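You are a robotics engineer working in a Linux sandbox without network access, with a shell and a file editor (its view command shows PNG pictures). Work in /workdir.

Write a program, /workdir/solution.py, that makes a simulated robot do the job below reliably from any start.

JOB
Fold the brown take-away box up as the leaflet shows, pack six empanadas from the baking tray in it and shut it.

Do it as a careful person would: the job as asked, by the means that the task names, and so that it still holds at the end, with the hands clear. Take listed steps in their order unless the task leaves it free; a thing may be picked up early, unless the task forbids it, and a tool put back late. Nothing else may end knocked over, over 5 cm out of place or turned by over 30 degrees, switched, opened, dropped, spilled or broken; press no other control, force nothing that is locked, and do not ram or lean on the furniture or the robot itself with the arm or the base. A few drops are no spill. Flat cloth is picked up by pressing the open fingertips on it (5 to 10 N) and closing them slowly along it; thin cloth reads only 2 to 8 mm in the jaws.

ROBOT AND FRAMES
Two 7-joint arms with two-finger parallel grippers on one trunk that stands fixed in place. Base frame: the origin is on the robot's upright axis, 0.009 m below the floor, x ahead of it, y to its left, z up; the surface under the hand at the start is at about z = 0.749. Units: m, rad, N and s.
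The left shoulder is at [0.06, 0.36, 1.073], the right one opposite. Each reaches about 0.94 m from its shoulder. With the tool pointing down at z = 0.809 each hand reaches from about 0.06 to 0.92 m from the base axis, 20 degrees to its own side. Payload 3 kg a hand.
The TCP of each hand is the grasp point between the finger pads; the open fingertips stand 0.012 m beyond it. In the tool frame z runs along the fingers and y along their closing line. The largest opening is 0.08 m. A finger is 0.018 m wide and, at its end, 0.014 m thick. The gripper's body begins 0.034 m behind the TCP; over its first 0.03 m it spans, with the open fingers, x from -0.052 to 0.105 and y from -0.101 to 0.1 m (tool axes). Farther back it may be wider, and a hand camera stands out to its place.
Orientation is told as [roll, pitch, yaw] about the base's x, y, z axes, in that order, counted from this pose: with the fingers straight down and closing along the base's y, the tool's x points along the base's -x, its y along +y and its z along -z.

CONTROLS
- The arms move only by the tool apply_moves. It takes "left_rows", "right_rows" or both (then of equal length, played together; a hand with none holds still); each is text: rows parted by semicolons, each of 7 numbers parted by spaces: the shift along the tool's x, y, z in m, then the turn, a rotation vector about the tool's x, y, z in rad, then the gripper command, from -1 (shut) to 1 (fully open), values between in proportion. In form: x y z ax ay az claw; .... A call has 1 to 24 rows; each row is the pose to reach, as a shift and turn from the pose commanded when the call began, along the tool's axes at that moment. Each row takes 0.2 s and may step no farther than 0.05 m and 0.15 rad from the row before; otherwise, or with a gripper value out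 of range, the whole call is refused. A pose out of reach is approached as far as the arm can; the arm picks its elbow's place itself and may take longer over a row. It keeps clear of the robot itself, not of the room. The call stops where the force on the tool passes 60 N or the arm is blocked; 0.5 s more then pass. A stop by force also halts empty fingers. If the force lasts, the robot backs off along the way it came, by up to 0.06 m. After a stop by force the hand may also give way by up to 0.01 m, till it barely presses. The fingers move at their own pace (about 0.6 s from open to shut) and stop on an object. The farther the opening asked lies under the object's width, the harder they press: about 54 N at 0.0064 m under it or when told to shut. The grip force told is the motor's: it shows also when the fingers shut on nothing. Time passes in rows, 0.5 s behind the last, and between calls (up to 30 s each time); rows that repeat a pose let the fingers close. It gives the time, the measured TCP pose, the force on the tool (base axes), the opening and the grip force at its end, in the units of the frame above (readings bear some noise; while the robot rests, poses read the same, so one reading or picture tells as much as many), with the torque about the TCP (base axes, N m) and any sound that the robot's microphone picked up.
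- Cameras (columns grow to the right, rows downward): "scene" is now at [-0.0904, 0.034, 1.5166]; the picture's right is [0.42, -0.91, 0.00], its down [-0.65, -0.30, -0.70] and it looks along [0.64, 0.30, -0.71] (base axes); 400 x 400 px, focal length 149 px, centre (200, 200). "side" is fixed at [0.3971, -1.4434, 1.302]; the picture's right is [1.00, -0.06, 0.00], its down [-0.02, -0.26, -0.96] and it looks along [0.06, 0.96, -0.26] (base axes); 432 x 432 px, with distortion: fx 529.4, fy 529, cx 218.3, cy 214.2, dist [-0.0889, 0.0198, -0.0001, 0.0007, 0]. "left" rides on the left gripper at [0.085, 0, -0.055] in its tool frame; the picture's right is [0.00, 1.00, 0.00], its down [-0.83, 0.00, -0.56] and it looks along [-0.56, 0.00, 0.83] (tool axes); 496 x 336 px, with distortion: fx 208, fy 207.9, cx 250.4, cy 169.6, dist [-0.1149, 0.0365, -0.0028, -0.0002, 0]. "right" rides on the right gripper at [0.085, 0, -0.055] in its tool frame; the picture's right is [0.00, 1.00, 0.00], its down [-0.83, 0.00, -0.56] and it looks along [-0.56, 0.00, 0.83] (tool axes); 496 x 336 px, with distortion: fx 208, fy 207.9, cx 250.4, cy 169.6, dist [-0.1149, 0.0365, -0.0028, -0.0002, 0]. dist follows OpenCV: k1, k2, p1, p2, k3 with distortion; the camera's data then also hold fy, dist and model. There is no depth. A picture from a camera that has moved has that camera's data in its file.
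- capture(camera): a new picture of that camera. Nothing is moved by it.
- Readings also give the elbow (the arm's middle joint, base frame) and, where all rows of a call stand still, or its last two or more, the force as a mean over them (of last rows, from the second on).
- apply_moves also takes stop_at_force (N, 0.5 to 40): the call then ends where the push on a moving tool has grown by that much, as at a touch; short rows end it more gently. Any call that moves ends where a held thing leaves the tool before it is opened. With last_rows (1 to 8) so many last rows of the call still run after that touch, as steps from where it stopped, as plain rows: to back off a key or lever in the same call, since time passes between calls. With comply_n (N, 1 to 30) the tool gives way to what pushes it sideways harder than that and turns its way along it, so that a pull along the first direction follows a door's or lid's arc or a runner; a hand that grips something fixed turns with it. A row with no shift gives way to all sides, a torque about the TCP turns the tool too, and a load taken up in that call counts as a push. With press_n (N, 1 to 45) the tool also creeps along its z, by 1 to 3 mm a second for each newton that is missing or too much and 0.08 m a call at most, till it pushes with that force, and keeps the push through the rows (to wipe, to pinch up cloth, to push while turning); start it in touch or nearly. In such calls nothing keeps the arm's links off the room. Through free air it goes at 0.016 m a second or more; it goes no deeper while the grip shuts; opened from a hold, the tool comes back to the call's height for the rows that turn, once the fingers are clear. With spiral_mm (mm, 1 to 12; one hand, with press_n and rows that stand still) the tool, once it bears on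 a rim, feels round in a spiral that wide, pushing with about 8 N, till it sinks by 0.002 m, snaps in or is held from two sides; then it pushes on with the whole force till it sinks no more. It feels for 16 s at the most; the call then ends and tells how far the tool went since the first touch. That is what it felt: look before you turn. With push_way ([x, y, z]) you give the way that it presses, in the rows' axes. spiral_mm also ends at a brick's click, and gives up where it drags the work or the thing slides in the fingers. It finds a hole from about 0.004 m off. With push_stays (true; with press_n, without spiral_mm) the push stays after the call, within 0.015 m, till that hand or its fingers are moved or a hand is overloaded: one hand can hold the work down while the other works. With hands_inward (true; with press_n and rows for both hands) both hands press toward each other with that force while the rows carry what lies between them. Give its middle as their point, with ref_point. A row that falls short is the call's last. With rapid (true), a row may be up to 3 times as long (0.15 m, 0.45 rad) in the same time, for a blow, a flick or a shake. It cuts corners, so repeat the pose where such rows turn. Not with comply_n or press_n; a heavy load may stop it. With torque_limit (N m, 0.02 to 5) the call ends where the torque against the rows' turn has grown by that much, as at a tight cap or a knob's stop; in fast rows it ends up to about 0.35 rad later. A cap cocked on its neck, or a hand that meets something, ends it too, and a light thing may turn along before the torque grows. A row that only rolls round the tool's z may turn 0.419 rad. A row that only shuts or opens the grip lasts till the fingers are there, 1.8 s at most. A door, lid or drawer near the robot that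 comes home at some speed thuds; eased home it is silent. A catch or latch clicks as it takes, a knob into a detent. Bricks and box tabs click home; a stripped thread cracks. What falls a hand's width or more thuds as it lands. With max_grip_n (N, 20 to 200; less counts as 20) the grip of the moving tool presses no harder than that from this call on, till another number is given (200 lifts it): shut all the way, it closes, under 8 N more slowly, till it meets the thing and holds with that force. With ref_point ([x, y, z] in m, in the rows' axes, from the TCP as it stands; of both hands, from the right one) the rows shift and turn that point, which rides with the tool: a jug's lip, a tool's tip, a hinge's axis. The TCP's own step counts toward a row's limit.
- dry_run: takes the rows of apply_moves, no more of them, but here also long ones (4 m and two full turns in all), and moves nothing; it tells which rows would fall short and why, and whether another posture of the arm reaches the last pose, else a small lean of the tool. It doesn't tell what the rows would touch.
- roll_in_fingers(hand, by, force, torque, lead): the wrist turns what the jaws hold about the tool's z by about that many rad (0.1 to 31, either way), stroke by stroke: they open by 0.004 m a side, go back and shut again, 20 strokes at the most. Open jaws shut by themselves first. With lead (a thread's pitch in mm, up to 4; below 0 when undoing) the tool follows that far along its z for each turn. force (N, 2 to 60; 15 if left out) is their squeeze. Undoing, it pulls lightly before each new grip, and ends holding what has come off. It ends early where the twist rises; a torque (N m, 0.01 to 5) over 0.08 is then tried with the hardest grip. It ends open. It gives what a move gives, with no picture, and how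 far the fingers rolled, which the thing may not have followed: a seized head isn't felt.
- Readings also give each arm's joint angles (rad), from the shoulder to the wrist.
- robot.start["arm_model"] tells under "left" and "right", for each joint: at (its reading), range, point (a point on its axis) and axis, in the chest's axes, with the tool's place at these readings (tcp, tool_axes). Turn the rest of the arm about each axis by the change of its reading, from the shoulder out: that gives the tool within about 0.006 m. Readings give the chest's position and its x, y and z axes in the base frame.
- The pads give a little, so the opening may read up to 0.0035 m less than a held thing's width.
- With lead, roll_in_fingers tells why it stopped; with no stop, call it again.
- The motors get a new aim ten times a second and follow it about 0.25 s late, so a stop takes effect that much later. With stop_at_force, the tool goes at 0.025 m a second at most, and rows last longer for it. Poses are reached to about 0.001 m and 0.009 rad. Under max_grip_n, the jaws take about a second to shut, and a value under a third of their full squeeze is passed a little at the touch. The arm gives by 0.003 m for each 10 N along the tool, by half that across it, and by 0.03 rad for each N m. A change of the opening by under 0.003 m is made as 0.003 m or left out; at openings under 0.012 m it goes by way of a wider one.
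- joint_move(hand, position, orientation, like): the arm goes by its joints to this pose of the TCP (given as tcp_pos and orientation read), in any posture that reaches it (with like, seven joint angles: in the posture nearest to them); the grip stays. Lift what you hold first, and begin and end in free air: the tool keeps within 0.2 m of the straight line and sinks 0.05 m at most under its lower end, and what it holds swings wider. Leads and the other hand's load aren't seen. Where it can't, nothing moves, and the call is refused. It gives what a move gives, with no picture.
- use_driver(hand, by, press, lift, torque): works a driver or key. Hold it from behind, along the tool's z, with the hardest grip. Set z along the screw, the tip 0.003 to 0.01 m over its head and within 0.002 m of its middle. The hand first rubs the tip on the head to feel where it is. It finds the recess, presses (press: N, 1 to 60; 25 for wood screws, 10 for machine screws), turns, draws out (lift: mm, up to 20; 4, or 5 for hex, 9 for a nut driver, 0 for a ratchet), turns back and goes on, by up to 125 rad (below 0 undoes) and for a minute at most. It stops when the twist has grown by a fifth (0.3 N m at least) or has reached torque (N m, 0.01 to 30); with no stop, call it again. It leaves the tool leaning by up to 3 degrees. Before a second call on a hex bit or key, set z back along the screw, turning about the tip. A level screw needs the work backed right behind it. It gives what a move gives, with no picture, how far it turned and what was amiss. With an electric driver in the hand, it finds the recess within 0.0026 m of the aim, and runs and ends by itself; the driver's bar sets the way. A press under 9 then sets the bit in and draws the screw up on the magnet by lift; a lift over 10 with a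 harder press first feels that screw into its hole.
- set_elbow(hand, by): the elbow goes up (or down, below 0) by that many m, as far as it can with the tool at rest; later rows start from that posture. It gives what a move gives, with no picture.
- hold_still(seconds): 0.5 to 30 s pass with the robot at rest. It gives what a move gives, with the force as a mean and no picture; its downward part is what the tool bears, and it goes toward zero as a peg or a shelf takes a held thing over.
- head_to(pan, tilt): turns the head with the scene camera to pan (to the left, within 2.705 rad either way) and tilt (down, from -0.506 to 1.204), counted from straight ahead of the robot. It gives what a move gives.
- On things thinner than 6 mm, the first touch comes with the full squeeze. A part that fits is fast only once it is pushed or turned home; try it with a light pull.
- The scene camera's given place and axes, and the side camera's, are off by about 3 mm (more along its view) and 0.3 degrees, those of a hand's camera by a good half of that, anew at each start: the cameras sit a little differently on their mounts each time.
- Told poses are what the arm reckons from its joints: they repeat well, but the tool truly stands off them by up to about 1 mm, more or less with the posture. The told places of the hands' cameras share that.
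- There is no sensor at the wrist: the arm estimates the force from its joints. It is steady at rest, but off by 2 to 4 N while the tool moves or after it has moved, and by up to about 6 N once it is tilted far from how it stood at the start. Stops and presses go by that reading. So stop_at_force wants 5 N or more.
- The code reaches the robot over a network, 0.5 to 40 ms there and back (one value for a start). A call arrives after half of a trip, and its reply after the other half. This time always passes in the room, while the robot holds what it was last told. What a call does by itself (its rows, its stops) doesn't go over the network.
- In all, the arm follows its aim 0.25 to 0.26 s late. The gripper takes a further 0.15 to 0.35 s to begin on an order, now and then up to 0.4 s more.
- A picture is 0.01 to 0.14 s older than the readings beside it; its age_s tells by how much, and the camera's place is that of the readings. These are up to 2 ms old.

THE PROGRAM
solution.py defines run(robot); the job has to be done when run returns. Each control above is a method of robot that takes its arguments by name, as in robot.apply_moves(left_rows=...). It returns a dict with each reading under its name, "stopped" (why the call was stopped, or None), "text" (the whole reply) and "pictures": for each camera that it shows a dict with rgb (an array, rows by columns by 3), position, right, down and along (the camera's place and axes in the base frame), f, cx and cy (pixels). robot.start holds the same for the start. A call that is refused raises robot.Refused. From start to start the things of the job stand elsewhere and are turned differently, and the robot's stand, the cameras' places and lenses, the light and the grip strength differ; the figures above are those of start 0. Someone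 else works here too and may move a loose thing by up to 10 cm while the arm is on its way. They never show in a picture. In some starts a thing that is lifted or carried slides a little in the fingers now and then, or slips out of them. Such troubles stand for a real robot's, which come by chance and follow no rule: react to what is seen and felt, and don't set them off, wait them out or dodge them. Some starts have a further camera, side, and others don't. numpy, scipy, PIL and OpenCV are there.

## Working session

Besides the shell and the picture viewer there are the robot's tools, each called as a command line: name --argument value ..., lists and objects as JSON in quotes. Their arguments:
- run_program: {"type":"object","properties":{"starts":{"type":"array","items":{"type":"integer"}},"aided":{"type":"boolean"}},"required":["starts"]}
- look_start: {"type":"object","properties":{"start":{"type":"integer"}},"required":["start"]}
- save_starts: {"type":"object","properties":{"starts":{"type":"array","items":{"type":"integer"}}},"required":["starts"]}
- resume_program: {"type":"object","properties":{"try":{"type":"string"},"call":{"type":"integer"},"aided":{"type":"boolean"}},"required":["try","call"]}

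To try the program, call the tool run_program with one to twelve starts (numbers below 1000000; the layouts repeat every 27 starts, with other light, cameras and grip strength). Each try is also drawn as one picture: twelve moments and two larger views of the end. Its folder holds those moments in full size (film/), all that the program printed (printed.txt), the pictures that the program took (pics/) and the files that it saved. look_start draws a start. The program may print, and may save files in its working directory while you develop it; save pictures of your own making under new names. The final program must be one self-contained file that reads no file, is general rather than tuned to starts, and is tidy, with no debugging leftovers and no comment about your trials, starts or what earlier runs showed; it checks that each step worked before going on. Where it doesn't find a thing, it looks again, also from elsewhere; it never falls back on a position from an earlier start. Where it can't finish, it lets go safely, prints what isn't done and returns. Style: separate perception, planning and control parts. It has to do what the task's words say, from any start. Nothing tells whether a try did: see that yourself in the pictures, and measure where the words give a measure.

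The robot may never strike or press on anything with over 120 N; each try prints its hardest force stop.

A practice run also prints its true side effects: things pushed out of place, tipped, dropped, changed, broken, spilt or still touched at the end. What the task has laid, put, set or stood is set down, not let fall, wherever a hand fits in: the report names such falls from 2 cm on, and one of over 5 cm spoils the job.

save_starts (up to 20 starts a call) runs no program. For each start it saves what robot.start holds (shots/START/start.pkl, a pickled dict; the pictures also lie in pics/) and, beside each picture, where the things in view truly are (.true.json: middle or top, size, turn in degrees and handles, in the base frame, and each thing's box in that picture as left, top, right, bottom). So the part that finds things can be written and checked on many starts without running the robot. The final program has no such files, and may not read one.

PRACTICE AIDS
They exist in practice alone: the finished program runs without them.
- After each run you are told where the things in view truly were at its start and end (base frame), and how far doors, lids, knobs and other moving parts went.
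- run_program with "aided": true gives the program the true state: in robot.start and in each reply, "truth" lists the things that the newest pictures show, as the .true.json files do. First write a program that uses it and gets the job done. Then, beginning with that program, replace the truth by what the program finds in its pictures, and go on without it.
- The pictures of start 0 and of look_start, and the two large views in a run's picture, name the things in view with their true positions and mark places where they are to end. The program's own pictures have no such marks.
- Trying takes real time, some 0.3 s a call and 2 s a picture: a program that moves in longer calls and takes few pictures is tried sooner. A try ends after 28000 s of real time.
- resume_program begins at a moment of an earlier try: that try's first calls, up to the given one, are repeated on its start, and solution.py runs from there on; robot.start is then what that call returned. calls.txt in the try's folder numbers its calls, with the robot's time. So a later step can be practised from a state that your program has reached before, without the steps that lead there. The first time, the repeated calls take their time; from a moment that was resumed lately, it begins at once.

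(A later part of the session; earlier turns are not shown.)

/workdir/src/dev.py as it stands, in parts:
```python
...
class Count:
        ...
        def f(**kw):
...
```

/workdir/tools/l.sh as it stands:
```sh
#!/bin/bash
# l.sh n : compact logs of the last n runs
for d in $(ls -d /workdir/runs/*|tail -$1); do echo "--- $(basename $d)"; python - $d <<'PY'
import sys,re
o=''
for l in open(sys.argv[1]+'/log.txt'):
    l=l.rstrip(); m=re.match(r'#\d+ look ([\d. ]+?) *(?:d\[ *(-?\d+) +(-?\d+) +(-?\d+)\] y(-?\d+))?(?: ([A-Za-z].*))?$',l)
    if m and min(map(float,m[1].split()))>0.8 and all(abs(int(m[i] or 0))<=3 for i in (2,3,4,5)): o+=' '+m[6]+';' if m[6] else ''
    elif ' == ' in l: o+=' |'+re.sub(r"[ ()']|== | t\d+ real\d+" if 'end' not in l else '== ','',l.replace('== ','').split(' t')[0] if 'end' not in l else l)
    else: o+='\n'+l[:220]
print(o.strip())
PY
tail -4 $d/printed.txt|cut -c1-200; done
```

```bash
cd /workdir; tools/l.sh 4
```

```text
--- 046_start1
#7 survey [0.6618 0.1179 0.751 ] yaw-23 scale 0.9975 d[ 0  0 -1] y-0 {'left': 2, 'right': 2} |#7side,-1 S- -1(0);
#19 ! squeeze 878 stopped in row 3 (left hand): F passed its limit at 60 N ; the commanded pose is now the mea stops so far: 1, the hardest at 60 N S- -3(0); S- 29(30);
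#58 ! push_over 934 stopped in row 6 (left hand): F passed its limit at 64 N ; the commanded pose is now the mea stops so far: 2, the hardest at 64 N S- 30(30);
#67 ! push_over 934 stopped in row 3 (left hand): F passed its limit at 83 N ; the commanded pose is now the mea stops so far: 3, the hardest at 83 N S- 32(31);
#75 ! push_over 934 stopped in row 3 (left hand): F passed its limit at 60 N ; the commanded pose is now the mea stops so far: 4, the hardest at 83 N S- 30(31);
#83 ! push_over 934 stopped in row 5 (left hand): F passed its limit at 81 N ; the commanded pose is now the mea stops so far: 5, the hardest at 83 N S- 30(30);
#92 ! push_over 934 stopped in row 3 (left hand): F passed its limit at 75 N ; the commanded pose is now the mea stops so far: 6, the hardest at 83 N S- 30(31);
#101 ! push_over 934 stopped in row 3 (left hand): F passed its limit at 60 N ; the commanded pose is now the mea stops so far: 7, the hardest at 83 N S- 29(31);
#110 ! push_over 934 stopped in row 6 (left hand): F passed its limit at 64 N ; the commanded pose is now the mea stops so far: 8, the hardest at 83 N S- 30(31);
#119 ! push_over 934 stopped in row 4 (left hand): F passed its limit at 63 N ; the commanded pose is now the mea stops so far: 9, the hardest at 83 N
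#120 END a flap does not stay up |#120 end t180 real147
--- 046_start21
#7 survey [0.6054 0.1561 0.7394] yaw18 scale 0.9967 d[ 1  0 -1] y0 {'left': 2, 'right': 2} |#7side,-1 S- 1(0); S- 21(29);
#91 look 0.95 d[-4  2 -1] y0 S- 47(53) S- 66(69); S- 82(86) E-- 0(-9) E-+ 0(-9); |#116side,1 E-- 0(-9) E-+ 0(-9); E-- 0(-9) E-+ 0(-9);
#124 slid to [0.5998 0.0976] 4 miss [-3.  0.] -0.2
#126 look 0.91 d[-3  5 -1] y0 E-- 0(-9) E-+ 0(-9) S+ -2(0) E-- 0(-9) E-+ 0(-9) S+ 28(28); E-- 0(-9) E-+ 0(-9) S+ 57(59); E-- 0(-9) E-+ 0(-9) S+ 83(84); |#199ear,1,1 E-- 0(-9) E-+ 0(-9); E-- 0(-9) E-+ 0(-9); E-- 0(-9); E-- 0(-9) E-+ 39(89) E++ 39(90); |#225ear,1,-1 E-- 0(-9) E-+ 38(89) E++ 39(90); E-- 0(-9) E-+ 38(89) E++ 39(90); E-+ 38(89) E++ 39(90); E-- 39(89) E-+ 38(89) E+- 39(88) E++ 39(90); |#251front inn 3(0) E-- 39(89) E-+ 38(89) E+- 39(88) E++ 39(90); inn 28(20) E-- 39(89) E-+ 39(89) E+- 39(88) E++ 39(90); top 0(6) inn 32(22) E-- 39(89) E-+ 39(89) E+- 39(88) E++ 39(90);
#328 look 0.75 d[ 1 -6 -1] y-0 top 0(52) inn 57(-6) E-- 39(89) E-+ 39(89) E+- 40(88) E++ 39(90) top 0(52) inn 57(-6) E-- 40(89) E-+ 39(89) E+- 41(88) E++ 39(90);
#334 look 0.78 d[-1 -3 -1] y-0 top 0(52) inn 53(-6) E-- 40(89) E-+ 39(89) E+- 41(88) E++ 39(90)
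#344 ! roll_inner_wall 1025 stopped in row 11 (left hand): the held thing left the tool;
#370 ! latch_inner_wall 1045 stopped in row 1 (left hand): the held thing left the tool;
#379 ! latch_inner_wall 1043 stopped in row 4 (left hand): the held thing left the tool;
#405 END the tabs of the front wall did not click home |#405 end t642 real656
--- 046_start3
#7 survey [ 0.4938 -0.0515  0.7426] yaw-16 scale 0.9983 d[0 0 0] y-0 {'left': 2, 'right': 2} |#7side,-1 S- -0(0); S- 27(25);
#65 ! push_over 934 stopped in row 4 (right hand): F passed its limit at 60 N ; the commanded pose is now the me stops so far: 1, the hardest at 60 N S- 25(26); S- 36(40); S- 65(66); S- 82(86) E-- 0(-8) E-+ 0(-8); |#118side,1 E-- 0(-8) E-+ 0(-8); E-- 0(-8) E-+ 0(-8);
#126 slid to [ 0.4477 -0.1476] 2 miss [-4.  2.] 0.9 S- 79(86) E-- 0(-8) E-+ 0(-8) S+ 3(1); S- 76(86) E-- 0(-8) E-+ 0(-8) S+ 30(30); S- 77(85) E-- 0(-8) E-+ 0(-8) S+ 54(57); S- 76(85) E-- 0(-8) E-+ 0(-8) S+ 83(83); |#202ear,1,1 S- 76(85) E-- 0(-8) E-+ 0(-8); E-- 0(-8) E-+ 0(-8); E-- 0(-8); E-- 0(-8) E-+ 38(89) E++ 40(89); |#228ear,1,-1 E-- 0(-8) E-+ 39(89) E++ 41(89); E-- 0(-8) E-+ 39(89) E++ 41(89); S- 77(82) E-+ 39(89) E++ 41(89); E-- 41(89) E-+ 39(89) E+- 40(88) E++ 41(89); |#254front
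#260 look 0.61 0.81 d[ 2 -1  0] y0 inn 1(0) E-- 41(89) E-+ 39(89) E+- 42(88) E++ 41(89)
#314 look 0.48 0.84 d[2 0 0] y-0 inn 32(32) E-- 41(89) E-+ 39(89) E+- 45(88) E++ 42(89)
#330 look 0.61 0.85 d[ 2 -1  0] y-0 top 0(68) inn 43(-30) E-- 41(89) E-+ 39(89) E+- 47(88) E++ 43(89)
#336 ! push_over 934 stopped in row 6 (left hand): F passed its limit at 77 N ; the commanded pose is now the mea stops so far: 2, the hardest at 77 N
#342 look 0.54 0.84 d[2 0 0] y-0 top 0(69) inn 45(-30) E-- 41(89) E-+ 39(88) E+- 49(88) E++ 43(89)
#349 ! push_over 934 stopped in row 2 (left hand): F passed its limit at 60 N ; the commanded pose is now the mea stops so far: 3, the hardest at 77 N
#355 look 0.60 0.85 d[3 0 0] y-0 top 0(69) inn 46(-28) E-- 41(88) E-+ 39(88) E+- 51(88) E++ 44(88)
#362 ! push_over 934 stopped in row 2 (left hand): F passed its limit at 60 N ; the commanded pose is now the mea stops so far: 4, the hardest at 77 N
#368 look 0.16 0.88 d[2 0 0] y0 top 0(69) inn 49(-24) E-- 41(88) E-+ 39(88) E+- 53(87) E++ 46(88)
#383 look 0.58 0.90 d[3 0 0] y0 top 0(69) inn 51(-22) E-- 41(88) E-+ 39(88) E+- 56(87) E++ 48(88)
#398 look 0.68 0.91 d[2 0 0] y-0 top 0(68) inn 53(-19) E-- 41(88) E-+ 39(87) E+- 58(87) E++ 50(88)
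#404 ! push_over 934 stopped in row 3 (left hand): F passed its limit at 60 N ; the commanded pose is now the mea stops so far: 5, the hardest at 77 N
#410 look 0.64 0.92 d[2 0 0] y0 top 0(69) inn 56(-18) E-- 41(88) E-+ 39(87) E+- 60(87) E++ 52(87) top 0(69) inn 56(-18) E-- 39(88) E-+ 39(87) E+- 60(87) E++ 52(87);
#419 look 0.66 0.94 d[0 0 0] y0 top 0(69) inn 56(-18) E-- 39(88) E-+ 39(87) E+- 60(87) E++ 53(87)
#422 ! raise_front_wall 1004 left hand out of reach, approached as far as the arm can: row 16 (row 16: the arm would meet the other arm; short by 0.006 m and 0.017 rad)
#422 END the left hand fell short of its aim |#422 end t728 real663
--- 046_start7
#7 survey [ 0.6525 -0.0596  0.7372] yaw-6 scale 0.9934 d[ 2  1 -3] y0 {'left': 2, 'right': 2} |#7side,-1 S- -5(0); S- 30(27);
#55 look 0.98 d[ 1  4 -3] y-1 S- 54(53) S- 80(79); |#68side,1
#76 slid to [ 0.6297 -0.0521] -2 miss [-6.  2.] -0.3 S+ 1(1);
#109 look 0.97 d[ 1  4 -3] y-0 S+ 30(29)
#116 ! push_over 934 stopped in row 5 (right hand): F passed its limit at 60 N ; the commanded pose is now the me stops so far: 1, the hardest at 60 N S+ 34(33);
#132 look 0.96 d[-1  4 -3] y-0 S+ 60(60) S+ 79(81); |#144ear,1,1 E-+ 42(88) E++ 39(88); |#170ear,1,-1 E-+ 42(88) E++ 39(88); E-+ 42(88) E++ 39(88); E-+ 42(88) E++ 39(88); E-- 43(89) E-+ 42(88) E+- 41(89) E++ 39(88); |#196front
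#199 look 0.77 d[ 1 -1 -3] y-0 inn -0(0) E-- 43(89) E-+ 42(88) E+- 42(89) E++ 39(88)
#229 look 0.80 d[ 0  0 -3] y-0 inn 24(28) E-- 43(89) E-+ 43(88) E+- 42(89) E++ 39(88)
#242 look 0.80 d[-1 -2 -3] y-1 inn 29(29) E-- 43(89) E-+ 43(88) E+- 43(89) E++ 39(88)
#254 look 0.80 d[ 0  0 -3] y-1 top 0(48) inn 49(1) E-- 43(88) E-+ 43(87) E+- 43(89) E++ 39(87) top 0(52) inn 57(3) E-- 43(88) E-+ 43(87) E+- 43(89) E++ 39(87); top 0(52) inn 57(3) E-- 43(88) E-+ 43(87) E+- 42(88) E++ 39(87); top 0(52) inn 56(3) E-- 43(88) E-+ 43(87) E+- 42(88) E++ 39(87);
#282 ! roll_inner_wall 1025 stopped in row 13 (left hand): the held thing left the tool;
#283 ! roll_inner_wall 1025 stopped in row 5 (left hand): the held thing left the tool;
#298 ! latch_inner_wall 1041 heard: click, click
#310 look 0.76 d[ 6 -2 -3] y0 fro 91(90) S- 97(76) E-- 43(88) E-+ 43(90) S+ 84(78) E+- 42(88) E++ 39(90) |#310wing,-1
#313 look 0.88 d[ 2  5 -3] y0 S- 97(89) E-- 43(88) E-+ 42(90) E+- 42(88) E++ 39(90)
#319 look 0.88 d[ 1  5 -3] y0 S- 98(90) E-- 43(88) E-+ 43(90) E+- 42(88) E++ 39(90)
#319 slid to [ 0.5667 -0.0921] 4 miss [ 5. -0.] -0.1 S- 97(90) W- -1(0) E-- 43(88) E-+ 43(90) E+- 42(88) E++ 39(90); S- 96(90) W- 40(36) E-- 43(88) E-+ 43(90) E+- 42(88) E++ 39(90);
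#362 ! push_over 934 stopped in row 6 (right hand): the held thing left the tool; S- 95(90) W- 89(93) E-- 43(88) E-+ 43(90) E+- 42(88) E++ 39(90); |#368wing,1 S- 95(90) E-- 43(88) E-+ 43(90) W+ -2(0) E+- 42(88) E++ 39(90); S- 95(90) E-- 43(88) E-+ 43(90) W+ 38(38) E+- 42(88) E++ 39(90); S- 95(90) E-- 43(88) E-+ 43(90) W+ 90(89) E+- 42(88) E++ 39(90); |#414flap
#416 look 0.98 d[ 4  2 -3] y-0 fla -1(0) S- 95(90) E-- 43(88) E-+ 43(90) E+- 37(88) E++ 39(90) fla 38(38) S- 95(90) E-- 43(88) E-+ 43(90) E+- 36(88) E++ 39(90); fla 110(88) S- 95(90) E-- 43(88) E-+ 43(90) E+- 36(88) E++ 39(90); |#461pack |#461 end t741 real713
```

```bash
cd /workdir; cat > tools/f.sh <<'EOF'
#!/bin/bash
# f.sh run_start from to
awk -F'[# ]' -v a=$2 -v b=$3 '$2>=a&&$2<=b' /workdir/runs/$1/full.txt | grep -v ' ! ' | sed -E 's/ +/ /g; s/\[ /[/g' | cut -c1-${4:-130}
EOF
chmod +x tools/f.sh; tools/f.sh 046_start1 13 19;  tools/f.sh 046_start1 54 58; tools/f.sh 046_start1 63 67; tools/f.sh 046_start21 336 372
```

```text
#13 lift_edge:897 l[-122 0 12] t1.3 F[-11 2 26] w78.7/79.0 g0 
#14 lift_edge:897 l[-122 0 12] t1.3 F[-9 1 26] w78.7/79.0 g0 
#15 lift_edge:897 l[-122 0 12] t1.3 F[-10 1 26] w78.7/79.0 g0 
#16 lift_edge:897 l[-122 0 12] t1.2 F[-11 0 28] w78.7/79.0 g0 
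#17 lift_edge:897 l[-122 0 12] t1.0 F[-12 -1 28] w78.7/79.0 g0 
#18 lift_edge:901 l[-121 0 12] t1.3 F[-10 0 29] w79.0/79.0 g0 
#19 squeeze:878 l[-119 1 13] t1.4 F[0 0 1] w75.8/75.8 g0 d[2 -1 -1] y-0
#54 stand:873 l[-117 -1 21] t-0.1 F[-1 0 1] w79.9/79.0 g0 
#55 stand:874 l[-117 -1 12] t1.3 F[-11 -1 23] w79.0/79.0 g0 
#56 push_over:934 l[-112 -1 12] t1.4 F[-12 -2 24] w67.0/68.2 g0 
#57 push_over:934 l[-107 -1 12] t1.6 F[-13 0 26] w56.2/57.4 g0 S-=35
#58 push_over:934 l[-104 -1 13] t0.9 F[-3 0 4] w46.8/46.6 g1 d[4 -2 -1] y-0 S-=40
#63 stand:874 l[-118 1 12] t1.3 F[-9 2 21] w79.0/79.0 g0 
#64 push_over:934 l[-112 1 12] t1.1 F[-12 1 24] w66.5/68.2 g0 
#65 push_over:934 l[-107 1 12] t1.2 F[-14 0 25] w55.9/57.4 g0 S-=35
#66 push_over:934 l[-105 1 13] t0.2 F[-19 -1 31] w48.7/46.6 g10 d[1 -1 -1] y0 S-=41
#67 push_over:934 l[-103 2 13] t0.2 F[-1 0 2] w42.7/35.8 g0 d[6 -1 -1] y0
#336 pinch:811 l[-1 161 36] t-0.7 F[-1 -9 -1] w3.2/0.0 g22 d[1 -1 -1] y-0 inn=16 top=68
#337 raise_fro:1004 l[0 101 89] t13.6 F[0 1 0] w2.4/0.0 g20 d[1 -3 0] y-0 t1 inn=-9 top=33 bac=1 fro=80
#338 raise_fro:1005 l[0 101 89] t13.5 F[1 1 0] w2.4/0.0 g20 top=32
#339 raise_fro:1007 l[0 138 78] t7.8 F[2 -4 0] w2.4/0.0 g20 d[1 -3 4] y-0 t2 inn=3 top=54 fro=38 bac=2 lid=1
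#340 raise_fro:1008 l[0 138 79] t7.7 F[-1 -2 1] w40.3/40.0 g0 d[1 -3 -1] y-0 bac=-0 fro=37 lid=0
#341 raise_fro:1009 l[0 132 128] t7.7 F[0 -1 0] w40.3/40.0 g0 
#342 roll_inne:1023 l[0 200 67] t-35.1 F[-2 -1 -2] w40.3/42.0 g0 
#343 roll_inne:1024 l[0 91 58] t-15.0 F[-2 -1 4] w43.4/42.0 g0 top=81 inn=16 fro=88 E-+=102 E++=108
#344 roll_inne:1025 l[0 95 33] t0.1 F[-1 -2 2] w21.3/15.0 g1 d[1 -2 -1] y-0 inn=76 top=83 E-+=90 E++=90
#345 roll_inne:1025 l[0 100 28] t-0.3 F[-1 -3 5] w17.1/15.0 g6 d[2 1 -1] y-0 inn=80 fro=89 top=86
#346 roll_inne:1028 l[1 103 28] t-0.9 F[-1 -3 7] w13.6/0.0 g21 d[2 4 -1] y-0 inn=93 fro=90 top=77
#347 roll_inne:1028 l[1 103 28] t-0.9 F[-1 -3 6] w13.6/0.0 g20 inn=94 top=76 E++=90
#348 latch_inn:1040 l[1 103 28] t-0.3 F[-3 1 14] w13.6/11.5 g7 inn=96 top=75 E-+=90
#349 latch_inn:1041 l[2 102 22] t-0.7 F[-5 1 24] w14.3/11.5 g10 d[3 3 -1] y-0 top=76 E-+=90 E--=88
#350 latch_inn:1042 l[1 103 22] t-0.6 F[0 -2 5] w14.3/11.5 g9 d[2 3 -1] y1
#351 latch_inn:1043 l[0 103 22] t-0.1 F[-1 1 4] w9.5/8.1 g4 d[2 1 -1] y1 inn=107 top=71
#352 latch_inn:1045 l[1 103 21] t-0.1 F[-5 1 15] w9.5/8.1 g5 
#353 latch_inn:1045 l[1 103 21] t-0.2 F[-5 3 22] w9.5/8.1 g4 
#354 latch_inn:1045 l[1 102 21] t-0.2 F[-8 4 29] w9.5/8.1 g5 
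#355 latch_inn:1045 l[1 102 21] t-0.3 F[-11 5 36] w9.5/8.1 g5 inn=106 top=72
#356 latch_inn:1045 l[2 102 21] t-0.3 F[-12 4 42] w9.5/8.1 g5 d[3 1 -1] y1
#357 latch_inn:1040 l[0 103 22] t-0.2 F[0 -2 0] w12.6/11.5 g0 d[2 1 -1] y1
#358 latch_inn:1041 l[1 102 21] t-0.6 F[-6 1 20] w12.6/11.5 g0 
#359 latch_inn:1042 l[1 102 21] t-0.2 F[0 -2 2] w12.6/11.5 g0 
#360 latch_inn:1043 l[1 102 21] t-0.3 F[-1 -2 2] w9.5/7.6 g6 
#361 latch_inn:1045 l[1 102 21] t-0.3 F[-3 1 14] w9.5/7.6 g6 
#362 latch_inn:1045 l[1 102 21] t-0.3 F[-5 1 20] w9.5/7.6 g6 d[1 0 -1] y1
#363 latch_inn:1045 l[1 102 21] t-0.4 F[-7 2 27] w9.5/7.6 g6 
#364 latch_inn:1045 l[1 102 21] t-0.4 F[-10 3 35] w9.5/7.6 g7 
#365 latch_inn:1045 l[1 102 21] t-0.5 F[-13 4 42] w9.5/7.6 g6 d[2 0 -1] y1
#366 latch_inn:1040 l[0 103 22] t0.0 F[0 -1 0] w12.6/11.5 g0 d[2 1 -1] y1
#367 latch_inn:1041 l[1 102 21] t-0.4 F[-6 1 21] w12.6/11.5 g0 d[3 1 -1] y1
#368 latch_inn:1042 l[1 103 21] t-0.0 F[0 -3 3] w12.6/11.5 g0 
#369 latch_inn:1043 l[1 103 21] t-0.0 F[-1 -1 3] w8.8/8.6 g12 inn=108 top=71
#370 latch_inn:1045 l[0 103 21] t-0.1 F[-1 -2 1] w9.5/8.6 g0 d[2 1 -1] y1
#371 latch_inn:1045 l[1 102 21] t-0.2 F[-3 1 14] w9.5/8.6 g0 d[2 0 -1] y1
#372 latch_inn:1045 l[1 102 21] t-0.3 F[-6 2 20] w9.8/8.6 g1 
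```

```bash
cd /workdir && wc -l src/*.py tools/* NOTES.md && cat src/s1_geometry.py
```

```text
   97 src/base.py
    8 src/cam.py
   69 src/dev.py
  160 src/e1.py
  152 src/s1_geometry.py
  353 src/s2_perception.py
  118 src/s3_planning.py
  163 src/s4_arms.py
  280 src/s5_fold.py
    4 src/s8_job.py
   18 src/x.py
   11 tools/build.py
    3 tools/c.py
    3 tools/f.sh
   13 tools/l.sh
   29 tools/lay.py
   15 tools/lays.py
    9 tools/m.py
   20 tools/ov.py
   40 tools/t.py
   29 NOTES.md
 1594 total
"""Fold a take-away box, pack six empanadas in it and shut it, with two arms.

Parts: geometry (frames, the hand, the box), perception, planning, control
(arms and skills) and the job. Lengths are in metres, angles in degrees.
"""
import re
from collections import namedtuple

import cv2
import numpy as np
from scipy import ndimage
from scipy.optimize import least_squares
from scipy.spatial.transform import Rotation

# ======================================================================
# Geometry
# ======================================================================

HANDS = ('left', 'right')
OTHER = {'left': 'right', 'right': 'left'}
DOWN = np.diag([-1.0, 1.0, -1.0])   # tool axes: fingers down, closing along y
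OPEN = 0.08                         # largest opening of the jaws
TIP = 0.012                         # fingertips beyond the TCP
FINGER = 0.014                      # a fingertip's thickness
HALF_FINGER = 0.009                 # half of a finger's width
PAD = 0.018                         # height of a finger's pad
TABLE_GUESS = 0.749                 # the told height of the table, till it is measured

Pose = namedtuple('Pose', 'pos axes width', defaults=(None, None, None))


class Trouble(Exception):
    """A step could not be done."""


def vec(*values):
    return np.array(values, float)


def sin(degrees):
    return np.sin(np.radians(degrees))


def cos(degrees):
    return np.cos(np.radians(degrees))


def wrap(degrees):
    return (degrees + 180.0) % 360.0 - 180.0


def heading(direction):
    return np.degrees(np.arctan2(direction[1], direction[0]))


def turn(axis, degrees):
    return Rotation.from_rotvec(np.radians(degrees) * np.asarray(axis, float)).as_matrix()


def about_x(degrees):
    return turn((1, 0, 0), degrees)


def about_z(degrees):
    return turn((0, 0, 1), degrees)


# The box's frame: origin on the table under the middle of its floor, +y toward
# the front wall, -y toward the lid. Panels are given as they lie in the blank.
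CARD = 0.0024
SIDE_X, FRONT_Y, EAR_Y, WING_X = 0.106, 0.1056, 0.103, 0.1025
WALL, LID, WING, FLAP = 0.0524, 0.203, 0.0435, 0.0445
TOP_Y, INNER_Y = 0.1584, 0.164
LID_Y = -FRONT_Y - WALL
FLAP_Y = LID_Y - LID

Panel = namedtuple('Panel', 'parent hinge outward outline')


def blank_panels():
    """The panels of the blank by name, each after the one that it hangs on."""
    def mirrored(*half):
        return list(half) + [(-x, y) for x, y in reversed(half)]

    panels = {
        'floor': Panel(None, None, None, mirrored((SIDE_X, -FRONT_Y), (SIDE_X, FRONT_Y))),
        'front': Panel('floor', (0, FRONT_Y), (0, 1), mirrored((0.107, FRONT_Y), (0.107, TOP_Y))),
        'top': Panel('front', (0, TOP_Y), (0, 1), mirrored((0.104, TOP_Y), (0.104, INNER_Y))),
        'inner': Panel('top', (0, INNER_Y), (0, 1), mirrored(
            (0.103, INNER_Y), (0.100, 0.2135), (0.076, 0.2135), (0.074, 0.2168),
            (0.044, 0.2168), (0.042, 0.2135))),
        'back': Panel('floor', (0, -FRONT_Y), (0, -1), mirrored((0.107, -FRONT_Y), (0.107, LID_Y))),
        'lid': Panel('back', (0, LID_Y), (0, -1), mirrored((WING_X, LID_Y), (WING_X, FLAP_Y))),
        'flap': Panel('lid', (0, FLAP_Y), (0, -1), mirrored((0.097, FLAP_Y), (0.085, FLAP_Y - FLAP))),
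    }
    for sx in (-1, 1):
        rim = SIDE_X + WALL
        panels['side', sx] = Panel('floor', (sx * SIDE_X, 0), (sx, 0), [
            (sx * x, y) for x, y in ((SIDE_X, -EAR_Y), (rim, -EAR_Y), (rim, EAR_Y), (SIDE_X, EAR_Y))])
        panels['wing', sx] = Panel('lid', (sx * WING_X, -0.275), (sx, 0), [
            (sx * x, y) for x, y in ((WING_X, -0.165), (0.114, -0.169), (0.131, -0.187),
                                     (0.146, -0.213), (0.146, -0.338), (WING_X, -0.355))])
        for sy in (-1, 1):
            panels['ear', sx, sy] = Panel(('side', sx), (0, sy * EAR_Y), (0, sy), [
                (sx * x, sy * y) for x, y in ((0.109, EAR_Y), (0.1565, EAR_Y), (0.1565, 0.143),
                                              (0.146, 0.1615), (0.109, 0.1615))])
    return panels


PANELS = blank_panels()


def along_outline(outline, spacing):
    """Points all round a polygon, its corners among them."""
    corners = np.array(outline, float)
    points = []
    for a, b in zip(corners, np.roll(corners, -1, 0)):
        count = int(np.ceil(np.linalg.norm(b - a) / spacing))
        points.extend(a + (b - a) * k / count for k in range(count))
    return np.array(points)


class Box:
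    """Where the box is, how large it is and how far each crease is folded."""

    def __init__(self, state):
        self.state = {'scale': 1.0, **dict.fromkeys(PANELS, 0.0), **state}
        self.origin = vec(self['x'], self['y'], self['z'])
        self.axes = about_z(self['yaw'])

    def __getitem__(self, name):
        return self.state[name]

    def changed(self, values):
        return Box({**self.state, **values})

    def to_base(self, points):
        return self.origin + self['scale'] * np.asarray(points, float) @ self.axes.T

    def from_base(self, points):
        return (np.asarray(points, float) - self.origin) @ self.axes / self['scale']

    def folds(self):
        """For each panel the turn and shift that take it from the blank to its place."""
        folds = {'floor': (np.eye(3), np.zeros(3))}
        for name, panel in PANELS.items():
            if panel.parent:
                axes, shift = folds[panel.parent]
                hinge = vec(*panel.hinge, CARD / 2)
                own = axes @ turn((panel.outward[1], -panel.outward[0], 0), self[name])
                folds[name] = (own, shift + axes @ hinge - own @ hinge)
        return folds
```

```bash
cd /workdir && cat src/s2_perception.py
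```

```text
# ======================================================================
# Perception
# ======================================================================

# Colours are told apart by their warmth: log(red / blue), counted from white.
TABLE_WARMTH, CARD_WARMTH, PASTRY_WARMTH = -0.13, 0.17, 0.72
BLEED = 0.4                               # pixels by which blur widens bright card
PAD_MIDDLE = vec(0.0002, 0.005, 0.0016)   # of a pad's picture, tool axes, y from its face
RIMS = {name: np.insert(along_outline(panel.outline, 0.006), 2, CARD / 2, axis=1)
        for name, panel in PANELS.items()}


def sample(image, pixels, outside=0.0):
    """Values of an image at pixel places that need not be whole."""
    return ndimage.map_coordinates(image, [pixels[..., 1] - 0.5, pixels[..., 0] - 0.5],
                                   order=1, cval=outside, output=np.float32)


def fill(mask, pixels):
    cv2.fillPoly(mask, [np.round((pixels - 0.5) * 8).astype(np.int32)], 1, shift=3)


class View:
    """A picture with its camera's geometry and the kind of each pixel."""

    def __init__(self, picture):
        self.rgb = cv2.GaussianBlur(picture['rgb'].astype(np.float32), (0, 0), 0.7)
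        self.shape = self.rgb.shape[:2]
        self.position = np.array(picture['position'], float)
        self.axes = np.array([picture[k] for k in ('right', 'down', 'along')], float)
        self.focal = vec(picture['f'], picture.get('fy', picture['f']))
        self.centre = vec(picture['cx'], picture['cy'])
        self.dist = np.array(picture.get('dist', np.zeros(5)), float)
        self.warmth = np.log((self.rgb[..., 0] + 4) / (self.rgb[..., 2] + 4))
        self.seen = np.ones(self.shape, bool)
        self.card = self.table = self.evidence = None

    def classify(self, white, solids):
        """Sorts the pixels, given white's warmth and the corners of what blocks the view."""
        hidden = np.zeros(self.shape, np.uint8)
        for corners in solids:
            if ((corners - self.position) @ self.axes[2]).min() > 0:
                fill(hidden, cv2.convexHull(self.project(corners).astype(np.float32))[:, 0])
        self.seen = hidden == 0
        self.warmth = self.warmth - white
        reddish = np.log((self.rgb[..., 0] + 4) / (self.rgb[..., 1] + 4)) > white / 2 - 0.06
        self.card = self.seen & reddish & (self.warmth > CARD_WARMTH)
        self.table = self.seen & (self.warmth < TABLE_WARMTH)
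        self.evidence = np.where(self.card, 1.0, np.where(self.table, -1.0, -0.4)) * self.seen

    def project(self, points):
        local = (np.asarray(points, float) - self.position) @ self.axes.T
        flat = local[..., :2] / np.maximum(local[..., 2:], 0.01)
        x, y = np.clip(flat[..., 0], -2, 2), np.clip(flat[..., 1], -2, 2)
        k1, k2, p1, p2, k3 = self.dist
        r2 = np.minimum(x * x + y * y, 3.2)
        radial = 1 + r2 * (k1 + r2 * (k2 + r2 * k3))
        skew = np.stack([2 * p1 * x * y + p2 * (r2 + 2 * x * x), p1 * (r2 + 2 * y * y) + 2 * p2 * x * y], -1)
        return (flat * radial[..., None] + skew) * self.focal + self.centre

    def rays(self, pixels):
        flat = ((np.asarray(pixels, float) - self.centre) / self.focal).reshape(-1, 1, 2)
        flat = cv2.undistortPoints(flat, np.eye(3), self.dist)[:, 0]
        return np.insert(flat, 2, 1.0, axis=1) @ self.axes

    def on_level(self, pixels, z):
        rays = self.rays(pixels)
        return self.position + rays * ((z - self.position[2]) / rays[:, 2:])

    def near(self, image, point, radius):
        """The median of an image round the place where a point shows."""
        u, v = self.project(point).astype(int)
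        return float(np.median(image[v - radius:v + radius, u - radius:u + radius]))


class Grid:
    """Square cells on a level plane of the base frame."""

    def __init__(self, middle, half, cell):
        self.cell = cell
        self.corner = np.asarray(middle[:2]) - half
        steps = (np.arange(int(2 * half / cell)) + 0.5) * cell
        x, y = np.meshgrid(self.corner[0] + steps, self.corner[1] + steps)
        self.points = np.dstack([x, y, np.full_like(x, middle[2])])

    def cells(self, points):
        return (np.asarray(points)[..., :2] - self.corner) / self.cell

    def gather(self, view, image):
        return sample(image.astype(np.float32), view.project(self.points))


def block(pose, xs, ys, zs):
    return pose.pos + np.array([(x, y, z) for x in xs for y in ys for z in zs]) @ pose.axes.T


def finger_solids(pose):
    half = pose.width / 2
    return [np.vstack([block(pose, (-0.012, 0.012), (s * (half - 0.003), s * (half + 0.017)), (TIP + 0.003,)),
                       block(pose, (-0.013, 0.013), (s * (half - 0.003), s * (half + 0.031)), (-0.036,))])
            for s in (-1, 1)]


def hand_solids(pose):
    """Convex pieces, as their corners, that cover a hand."""
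    return finger_solids(pose) + [block(pose, (-0.055, 0.032), (-0.106, 0.106), (-0.032, -0.06))]


def arm_solids(pose):
    """The same for a hand with its camera and wrist."""
    return hand_solids(pose) + [block(pose, (-0.055, 0.035), (-0.106, 0.106), (-0.06, -0.11)),
                                block(pose, (0.0, 0.11), (-0.025, 0.025), (-0.03, -0.11)),
                                block(pose, (-0.07, 0.07), (-0.07, 0.07), (-0.11, -0.27))]


def mount_error(view, pose):
    """How far a hand's camera sits off its told place, in tool axes, by its two black pads."""
    brightness = view.rgb.max(2)
    pixels, areas = [], []
    for s in (-1, 1):
        pad = pose.pos + pose.axes @ (PAD_MIDDLE * (1, s, 1) + (0, s * pose.width / 2, 0))
        dark = view.near(brightness, pad, 8)
        light = view.near(brightness, finger_shaft(pose, s), 4)
        blobs, _ = ndimage.label(ndimage.binary_opening(brightness < dark + 0.35 * (light - dark), np.ones((7, 7))))
        u, v = view.project(pad).astype(int)
        rows, columns = np.nonzero(blobs == blobs[v, u])
        pixels.append((columns.mean() + 0.5, rows.mean() + 0.5))
        areas.append(len(rows))
    rays = view.rays(pixels) @ pose.axes
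    if max(areas) > 1.08 * min(areas) or rays[1, 1] - rays[0, 1] < 0.1:
        return None
    depth = (pose.width + 2 * PAD_MIDDLE[1]) / (rays[1, 1] - rays[0, 1])
    error = PAD_MIDDLE * (1, 0, 1) - depth * rays.mean(0) - (view.position - pose.pos) @ pose.axes
    return error if np.linalg.norm(error) < 0.01 else None


def finger_shaft(pose, side):
    return pose.pos + pose.axes @ vec(0.003, side * (pose.width / 2 + 0.012), -0.016)


def rims(box):
    """The rim points of each panel, and its normal, in the base frame."""
    return {name: (box.to_base(RIMS[name] @ axes.T + shift), box.axes @ axes[:, 2])
            for name, (axes, shift) in box.folds().items()}


def silhouette(view, panel_rims):
    mask = np.zeros(view.shape, np.uint8)
    for points, _ in panel_rims.values():
        fill(mask, view.project(points))
    return mask


def likeness(box, views):
    """Pixels of card that the box explains, less those that it covers wrongly."""
    panel_rims = rims(box)
    return sum(view.evidence[silhouette(view, panel_rims) > 0].sum() for view in views)


def outline_offsets(view, panel_rims, reach):
    """Searches across the box's expected outline for the card's true edge.

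    For each rim point it gives the outward direction in the picture, how many pixels out
    the edge lies, whether one was found, and whether the point is on the visible outline.
    """
    mask = silhouette(view, panel_rims)
    pixels, normals = [], []
    for points, normal in panel_rims.values():
        here = view.project(points)
        along = np.roll(here, -1, 0) - np.roll(here, 1, 0)
        out = along[:, ::-1] * (1, -1) / (np.linalg.norm(along, axis=1, keepdims=True) + 1e-9)
        out *= np.round(sample(mask, here - 2.5 * out) - sample(mask, here + 2.5 * out))[:, None]
        thickness = np.abs(((view.project(points + normal * CARD / 2) - here) * out).sum(1, keepdims=True))
        pixels.append(here + out * thickness)
        normals.append(out)
    pixels, normals = np.vstack(pixels), np.vstack(normals)
    steps = np.arange(-reach - 3, reach + 3.1, 0.5)
    lines = pixels[:, None] + steps[:, None] * normals[:, None]
    shown = normals.any(1) & (sample(view.seen, lines[:, np.abs(steps) < 5]).min(1) > 0.99)
    warmth = np.minimum(sample(view.warmth, lines), 0.5)
    rows = np.arange(len(lines))[:, None]
    drop = ndimage.correlate1d(sample(view.evidence, lines), np.repeat([1, 0, -1], [6, 1, 6]) / 6, axis=1)
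    best = 6 + np.argmax((drop - 0.5 * np.abs(steps) / reach)[:, 6:-6], 1)[:, None]
    edge = warmth[rows, best + np.arange(-6, 7)]
    inside, outside = edge[:, :2].mean(1, keepdims=True), edge[:, -2:].mean(1, keepdims=True)
    share = np.clip((edge - outside) / np.maximum(inside - outside, 0.05), 0, 1)
    offsets = steps[best[:, 0]] + (share.sum(1) - 6.5) * 0.5 - BLEED
    found = shown & (drop[rows, best][:, 0] > 0.9)
    return normals, offsets, found, shown


def fit_box(prior, views, spreads):
    """Fits the box's outline to the pictures.

    spreads tells which values may change and by about how much. It gives the box
    and the share of its visible outline on which an edge of card then lies.
    """
    names = list(spreads)
    spread = np.array([spreads[name] for name in names], float)
    box, agreement = prior, 0.0
    for reach in (16, 16, 12, 8, 6, 4, 4, 3):
        panel_rims = rims(box)
        points = [np.vstack([p for p, _ in moved.values()]) for moved in [panel_rims] + [
            rims(box.changed({name: box[name] + 0.01 * spreads[name]})) for name in names]]
        slopes, offsets, visible = [], [], 1
        for view in views:
            normals, offset, found, shown = outline_offsets(view, panel_rims, reach)
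            across = (view.project(np.array(points)[:, found]) * normals[found]).sum(2)
            slopes.append((across[1:] - across[0]).T / 0.01)
            offsets.append(offset[found])
            visible += shown.sum()
        slopes, offsets = np.vstack(slopes), np.concatenate(offsets)
        back = np.array([prior[name] - box[name] for name in names]) / spread
        step = np.zeros(len(names))
        for _ in range(4):
            weight = 0.2 / (1 + ((offsets - slopes @ step) / (reach / 3)) ** 2)
            step = np.linalg.solve(slopes.T * weight @ slopes + np.eye(len(names)),
                                   slopes.T @ (weight * offsets) + back)
        box = box.changed({name: box[name] + change for name, change in zip(names, step * spread)})
        agreement = (np.abs(offsets - slopes @ step) < 2.5).sum() / max(visible, 40)
    return box, agreement


def search_box(box, views, half, turns):
    """Slides and turns the box's picture over the table till it covers the card best."""
    grid = Grid(box.origin, half + 0.5, 0.005)
    evidence = sum(grid.gather(view, view.evidence) for view in views)
    patch = Grid(box.origin, 0.5, grid.cell)
    best = (-np.inf, box)
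    for change in turns:
        turned = box.changed({'yaw': box['yaw'] + change})
        shape = np.zeros(patch.points.shape[:2], np.uint8)
        for points, _ in rims(turned).values():
            fill(shape, patch.cells(points))
        _, score, _, place = cv2.minMaxLoc(cv2.matchTemplate(evidence, shape.astype(np.float32), cv2.TM_CCORR))
        if score > best[0]:
            x, y = box.origin[:2] + np.array(place) * grid.cell - half
            best = (score, turned.changed({'x': x, 'y': y}))
    return best[1]


def signed_distance(mask, cell):
    """How far each cell is from the mask; below zero inside it."""
    if not mask.any():
        return np.ones(mask.shape, np.float32)
    return ((ndimage.distance_transform_edt(~mask) - ndimage.distance_transform_edt(mask)) * cell).astype(np.float32)


def large_parts(mask, cells):
    labels, count = ndimage.label(mask)
    return [labels == k for k in 1 + np.flatnonzero(np.bincount(labels.ravel(), minlength=count + 1)[1:] >= cells)]


class Room:
    """The table's top and what stands on it, as seen from above."""

    def __init__(self, views, box):
        self.grid = grid = Grid(box.origin, 0.9, 0.005)
        weights = [grid.gather(view, view.seen) / np.linalg.norm(grid.points - view.position, axis=2) ** 4
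                   for view in views]

        def share(images):
            return sum(w * grid.gather(view, image) for w, view, image in zip(weights, views, images)) / (
                sum(weights) + 1e-9)

        bare = ndimage.binary_opening(share([view.table for view in views]) > 0.4)
        rows, columns = np.nonzero(sum(large_parts(bare, 0.03 / grid.cell ** 2), np.zeros(bare.shape)))
        if not len(rows):
            raise Trouble('the table is not seen')
        middle, size, angle = cv2.minAreaRect(grid.points[rows, columns, :2].astype(np.float32))
        self.middle, self.half, self.axes = vec(*middle), vec(*size) / 2, about_z(angle)[:2, :2]
        covered = bare.astype(np.uint8)
        for points, _ in rims(box).values():
            fill(covered, grid.cells(points))
        things = ndimage.binary_opening((covered == 0) & (self.on_table(grid.points) > 0.03), np.ones((7, 7)))
        pastry = share([view.warmth > PASTRY_WARMTH for view in views]) > 0.5
        parts = large_parts(things, 0.005 / grid.cell ** 2)
        trays = [part for part in parts if pastry[part].mean() > 0.1 and part.sum() * grid.cell ** 2 < 0.12]
        if not trays:
            raise Trouble('the baking tray is not seen')
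        tray = max(trays, key=lambda part: pastry[part].sum())
        self.tray = grid.points[tray].mean(0)
        self.tray_distance = signed_distance(tray, grid.cell)
        self.tall_distance = signed_distance((sum(parts) > 0) & ~tray, grid.cell)

    def on_table(self, points):
        """How far points lie inside the table's edges."""
        return (self.half - np.abs((points[..., :2] - self.middle) @ self.axes)).min(-1)

    def from_wall(self, points):
        """How far points are from the wall in which the table ends beyond the tray."""
        k = np.argmax(self.half)
        outward = self.axes[:, k] * np.sign((self.tray[:2] - self.middle) @ self.axes[:, k])
        return self.half[k] - (points[..., :2] - self.middle) @ outward

    def from_tray(self, points):
        return sample(self.tray_distance, self.grid.cells(points), 1.0)

    def from_tall(self, points):
        """How far points are from the leaflet and any other thing of unknown height."""
        return sample(self.tall_distance, self.grid.cells(points), 1.0)


class Eyes:
    """Takes pictures and keeps each camera's white and mounting."""

    def __init__(self, robot, arms):
        self.robot, self.arms = robot, arms
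        self.whites = {hand: [] for hand in HANDS}
        self.mounts = {hand: [] for hand in HANDS}

    def view(self, camera):
        view = View(self.robot.capture(camera=camera)['pictures'][camera])
        poses = {hand: self.arms.pose(hand) for hand in HANDS}
        if camera not in HANDS:
            view.classify(np.median(view.warmth), arm_solids(poses['left']) + arm_solids(poses['right']))
            return view
        pose = poses[camera]
        if pose.width > OPEN - 0.004 or not self.whites[camera]:
            self.whites[camera] += [view.near(view.warmth, finger_shaft(pose, s), 5) for s in (-1, 1)]
            error = mount_error(view, pose)
            self.mounts[camera] += [] if error is None else [error]
        if self.mounts[camera]:
            view.position += pose.axes @ np.median(self.mounts[camera], 0)
        view.classify(np.median(self.whites[camera][:4]), hand_solids(pose) + arm_solids(poses[OTHER[camera]]))
        return view


POSE_SPREADS = {'x': 0.02, 'y': 0.02, 'yaw': 5.0}
AGREED = 0.7    # share of the outline that a good fit explains


def find_blank(views, level):
    """The flat blank's rough place anywhere in front of the robot."""
    return search_box(Box({'x': 0.55, 'y': 0.0, 'z': level, 'yaw': 0.0}), views, 0.7, range(-180, 180, 4))


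def track_box(box, views, unsure):
    """Finds the box again near where it was; unsure gives the range of each crease that may have moved."""
    spreads = {**POSE_SPREADS, **{name: 3.0 for name in PANELS if box[name]}, **dict.fromkeys(unsure, 8.0)}
    best = (box, 0.0)
    for half in (0.0, 0.15):
        guess = search_box(best[0], views, half, range(-36, 37, 4)) if half else box
        guess, _ = fit_box(guess, views, POSE_SPREADS)
        for name, (low, high) in unsure.items():
            guess = max((guess.changed({name: float(angle)}) for angle in np.arange(low, high + 1, 3)),
                        key=lambda option: likeness(option, views))
        best = max(best, fit_box(guess, views, spreads), key=lambda result: result[1])
        if best[1] > AGREED + 0.1:
            break
    return best
```

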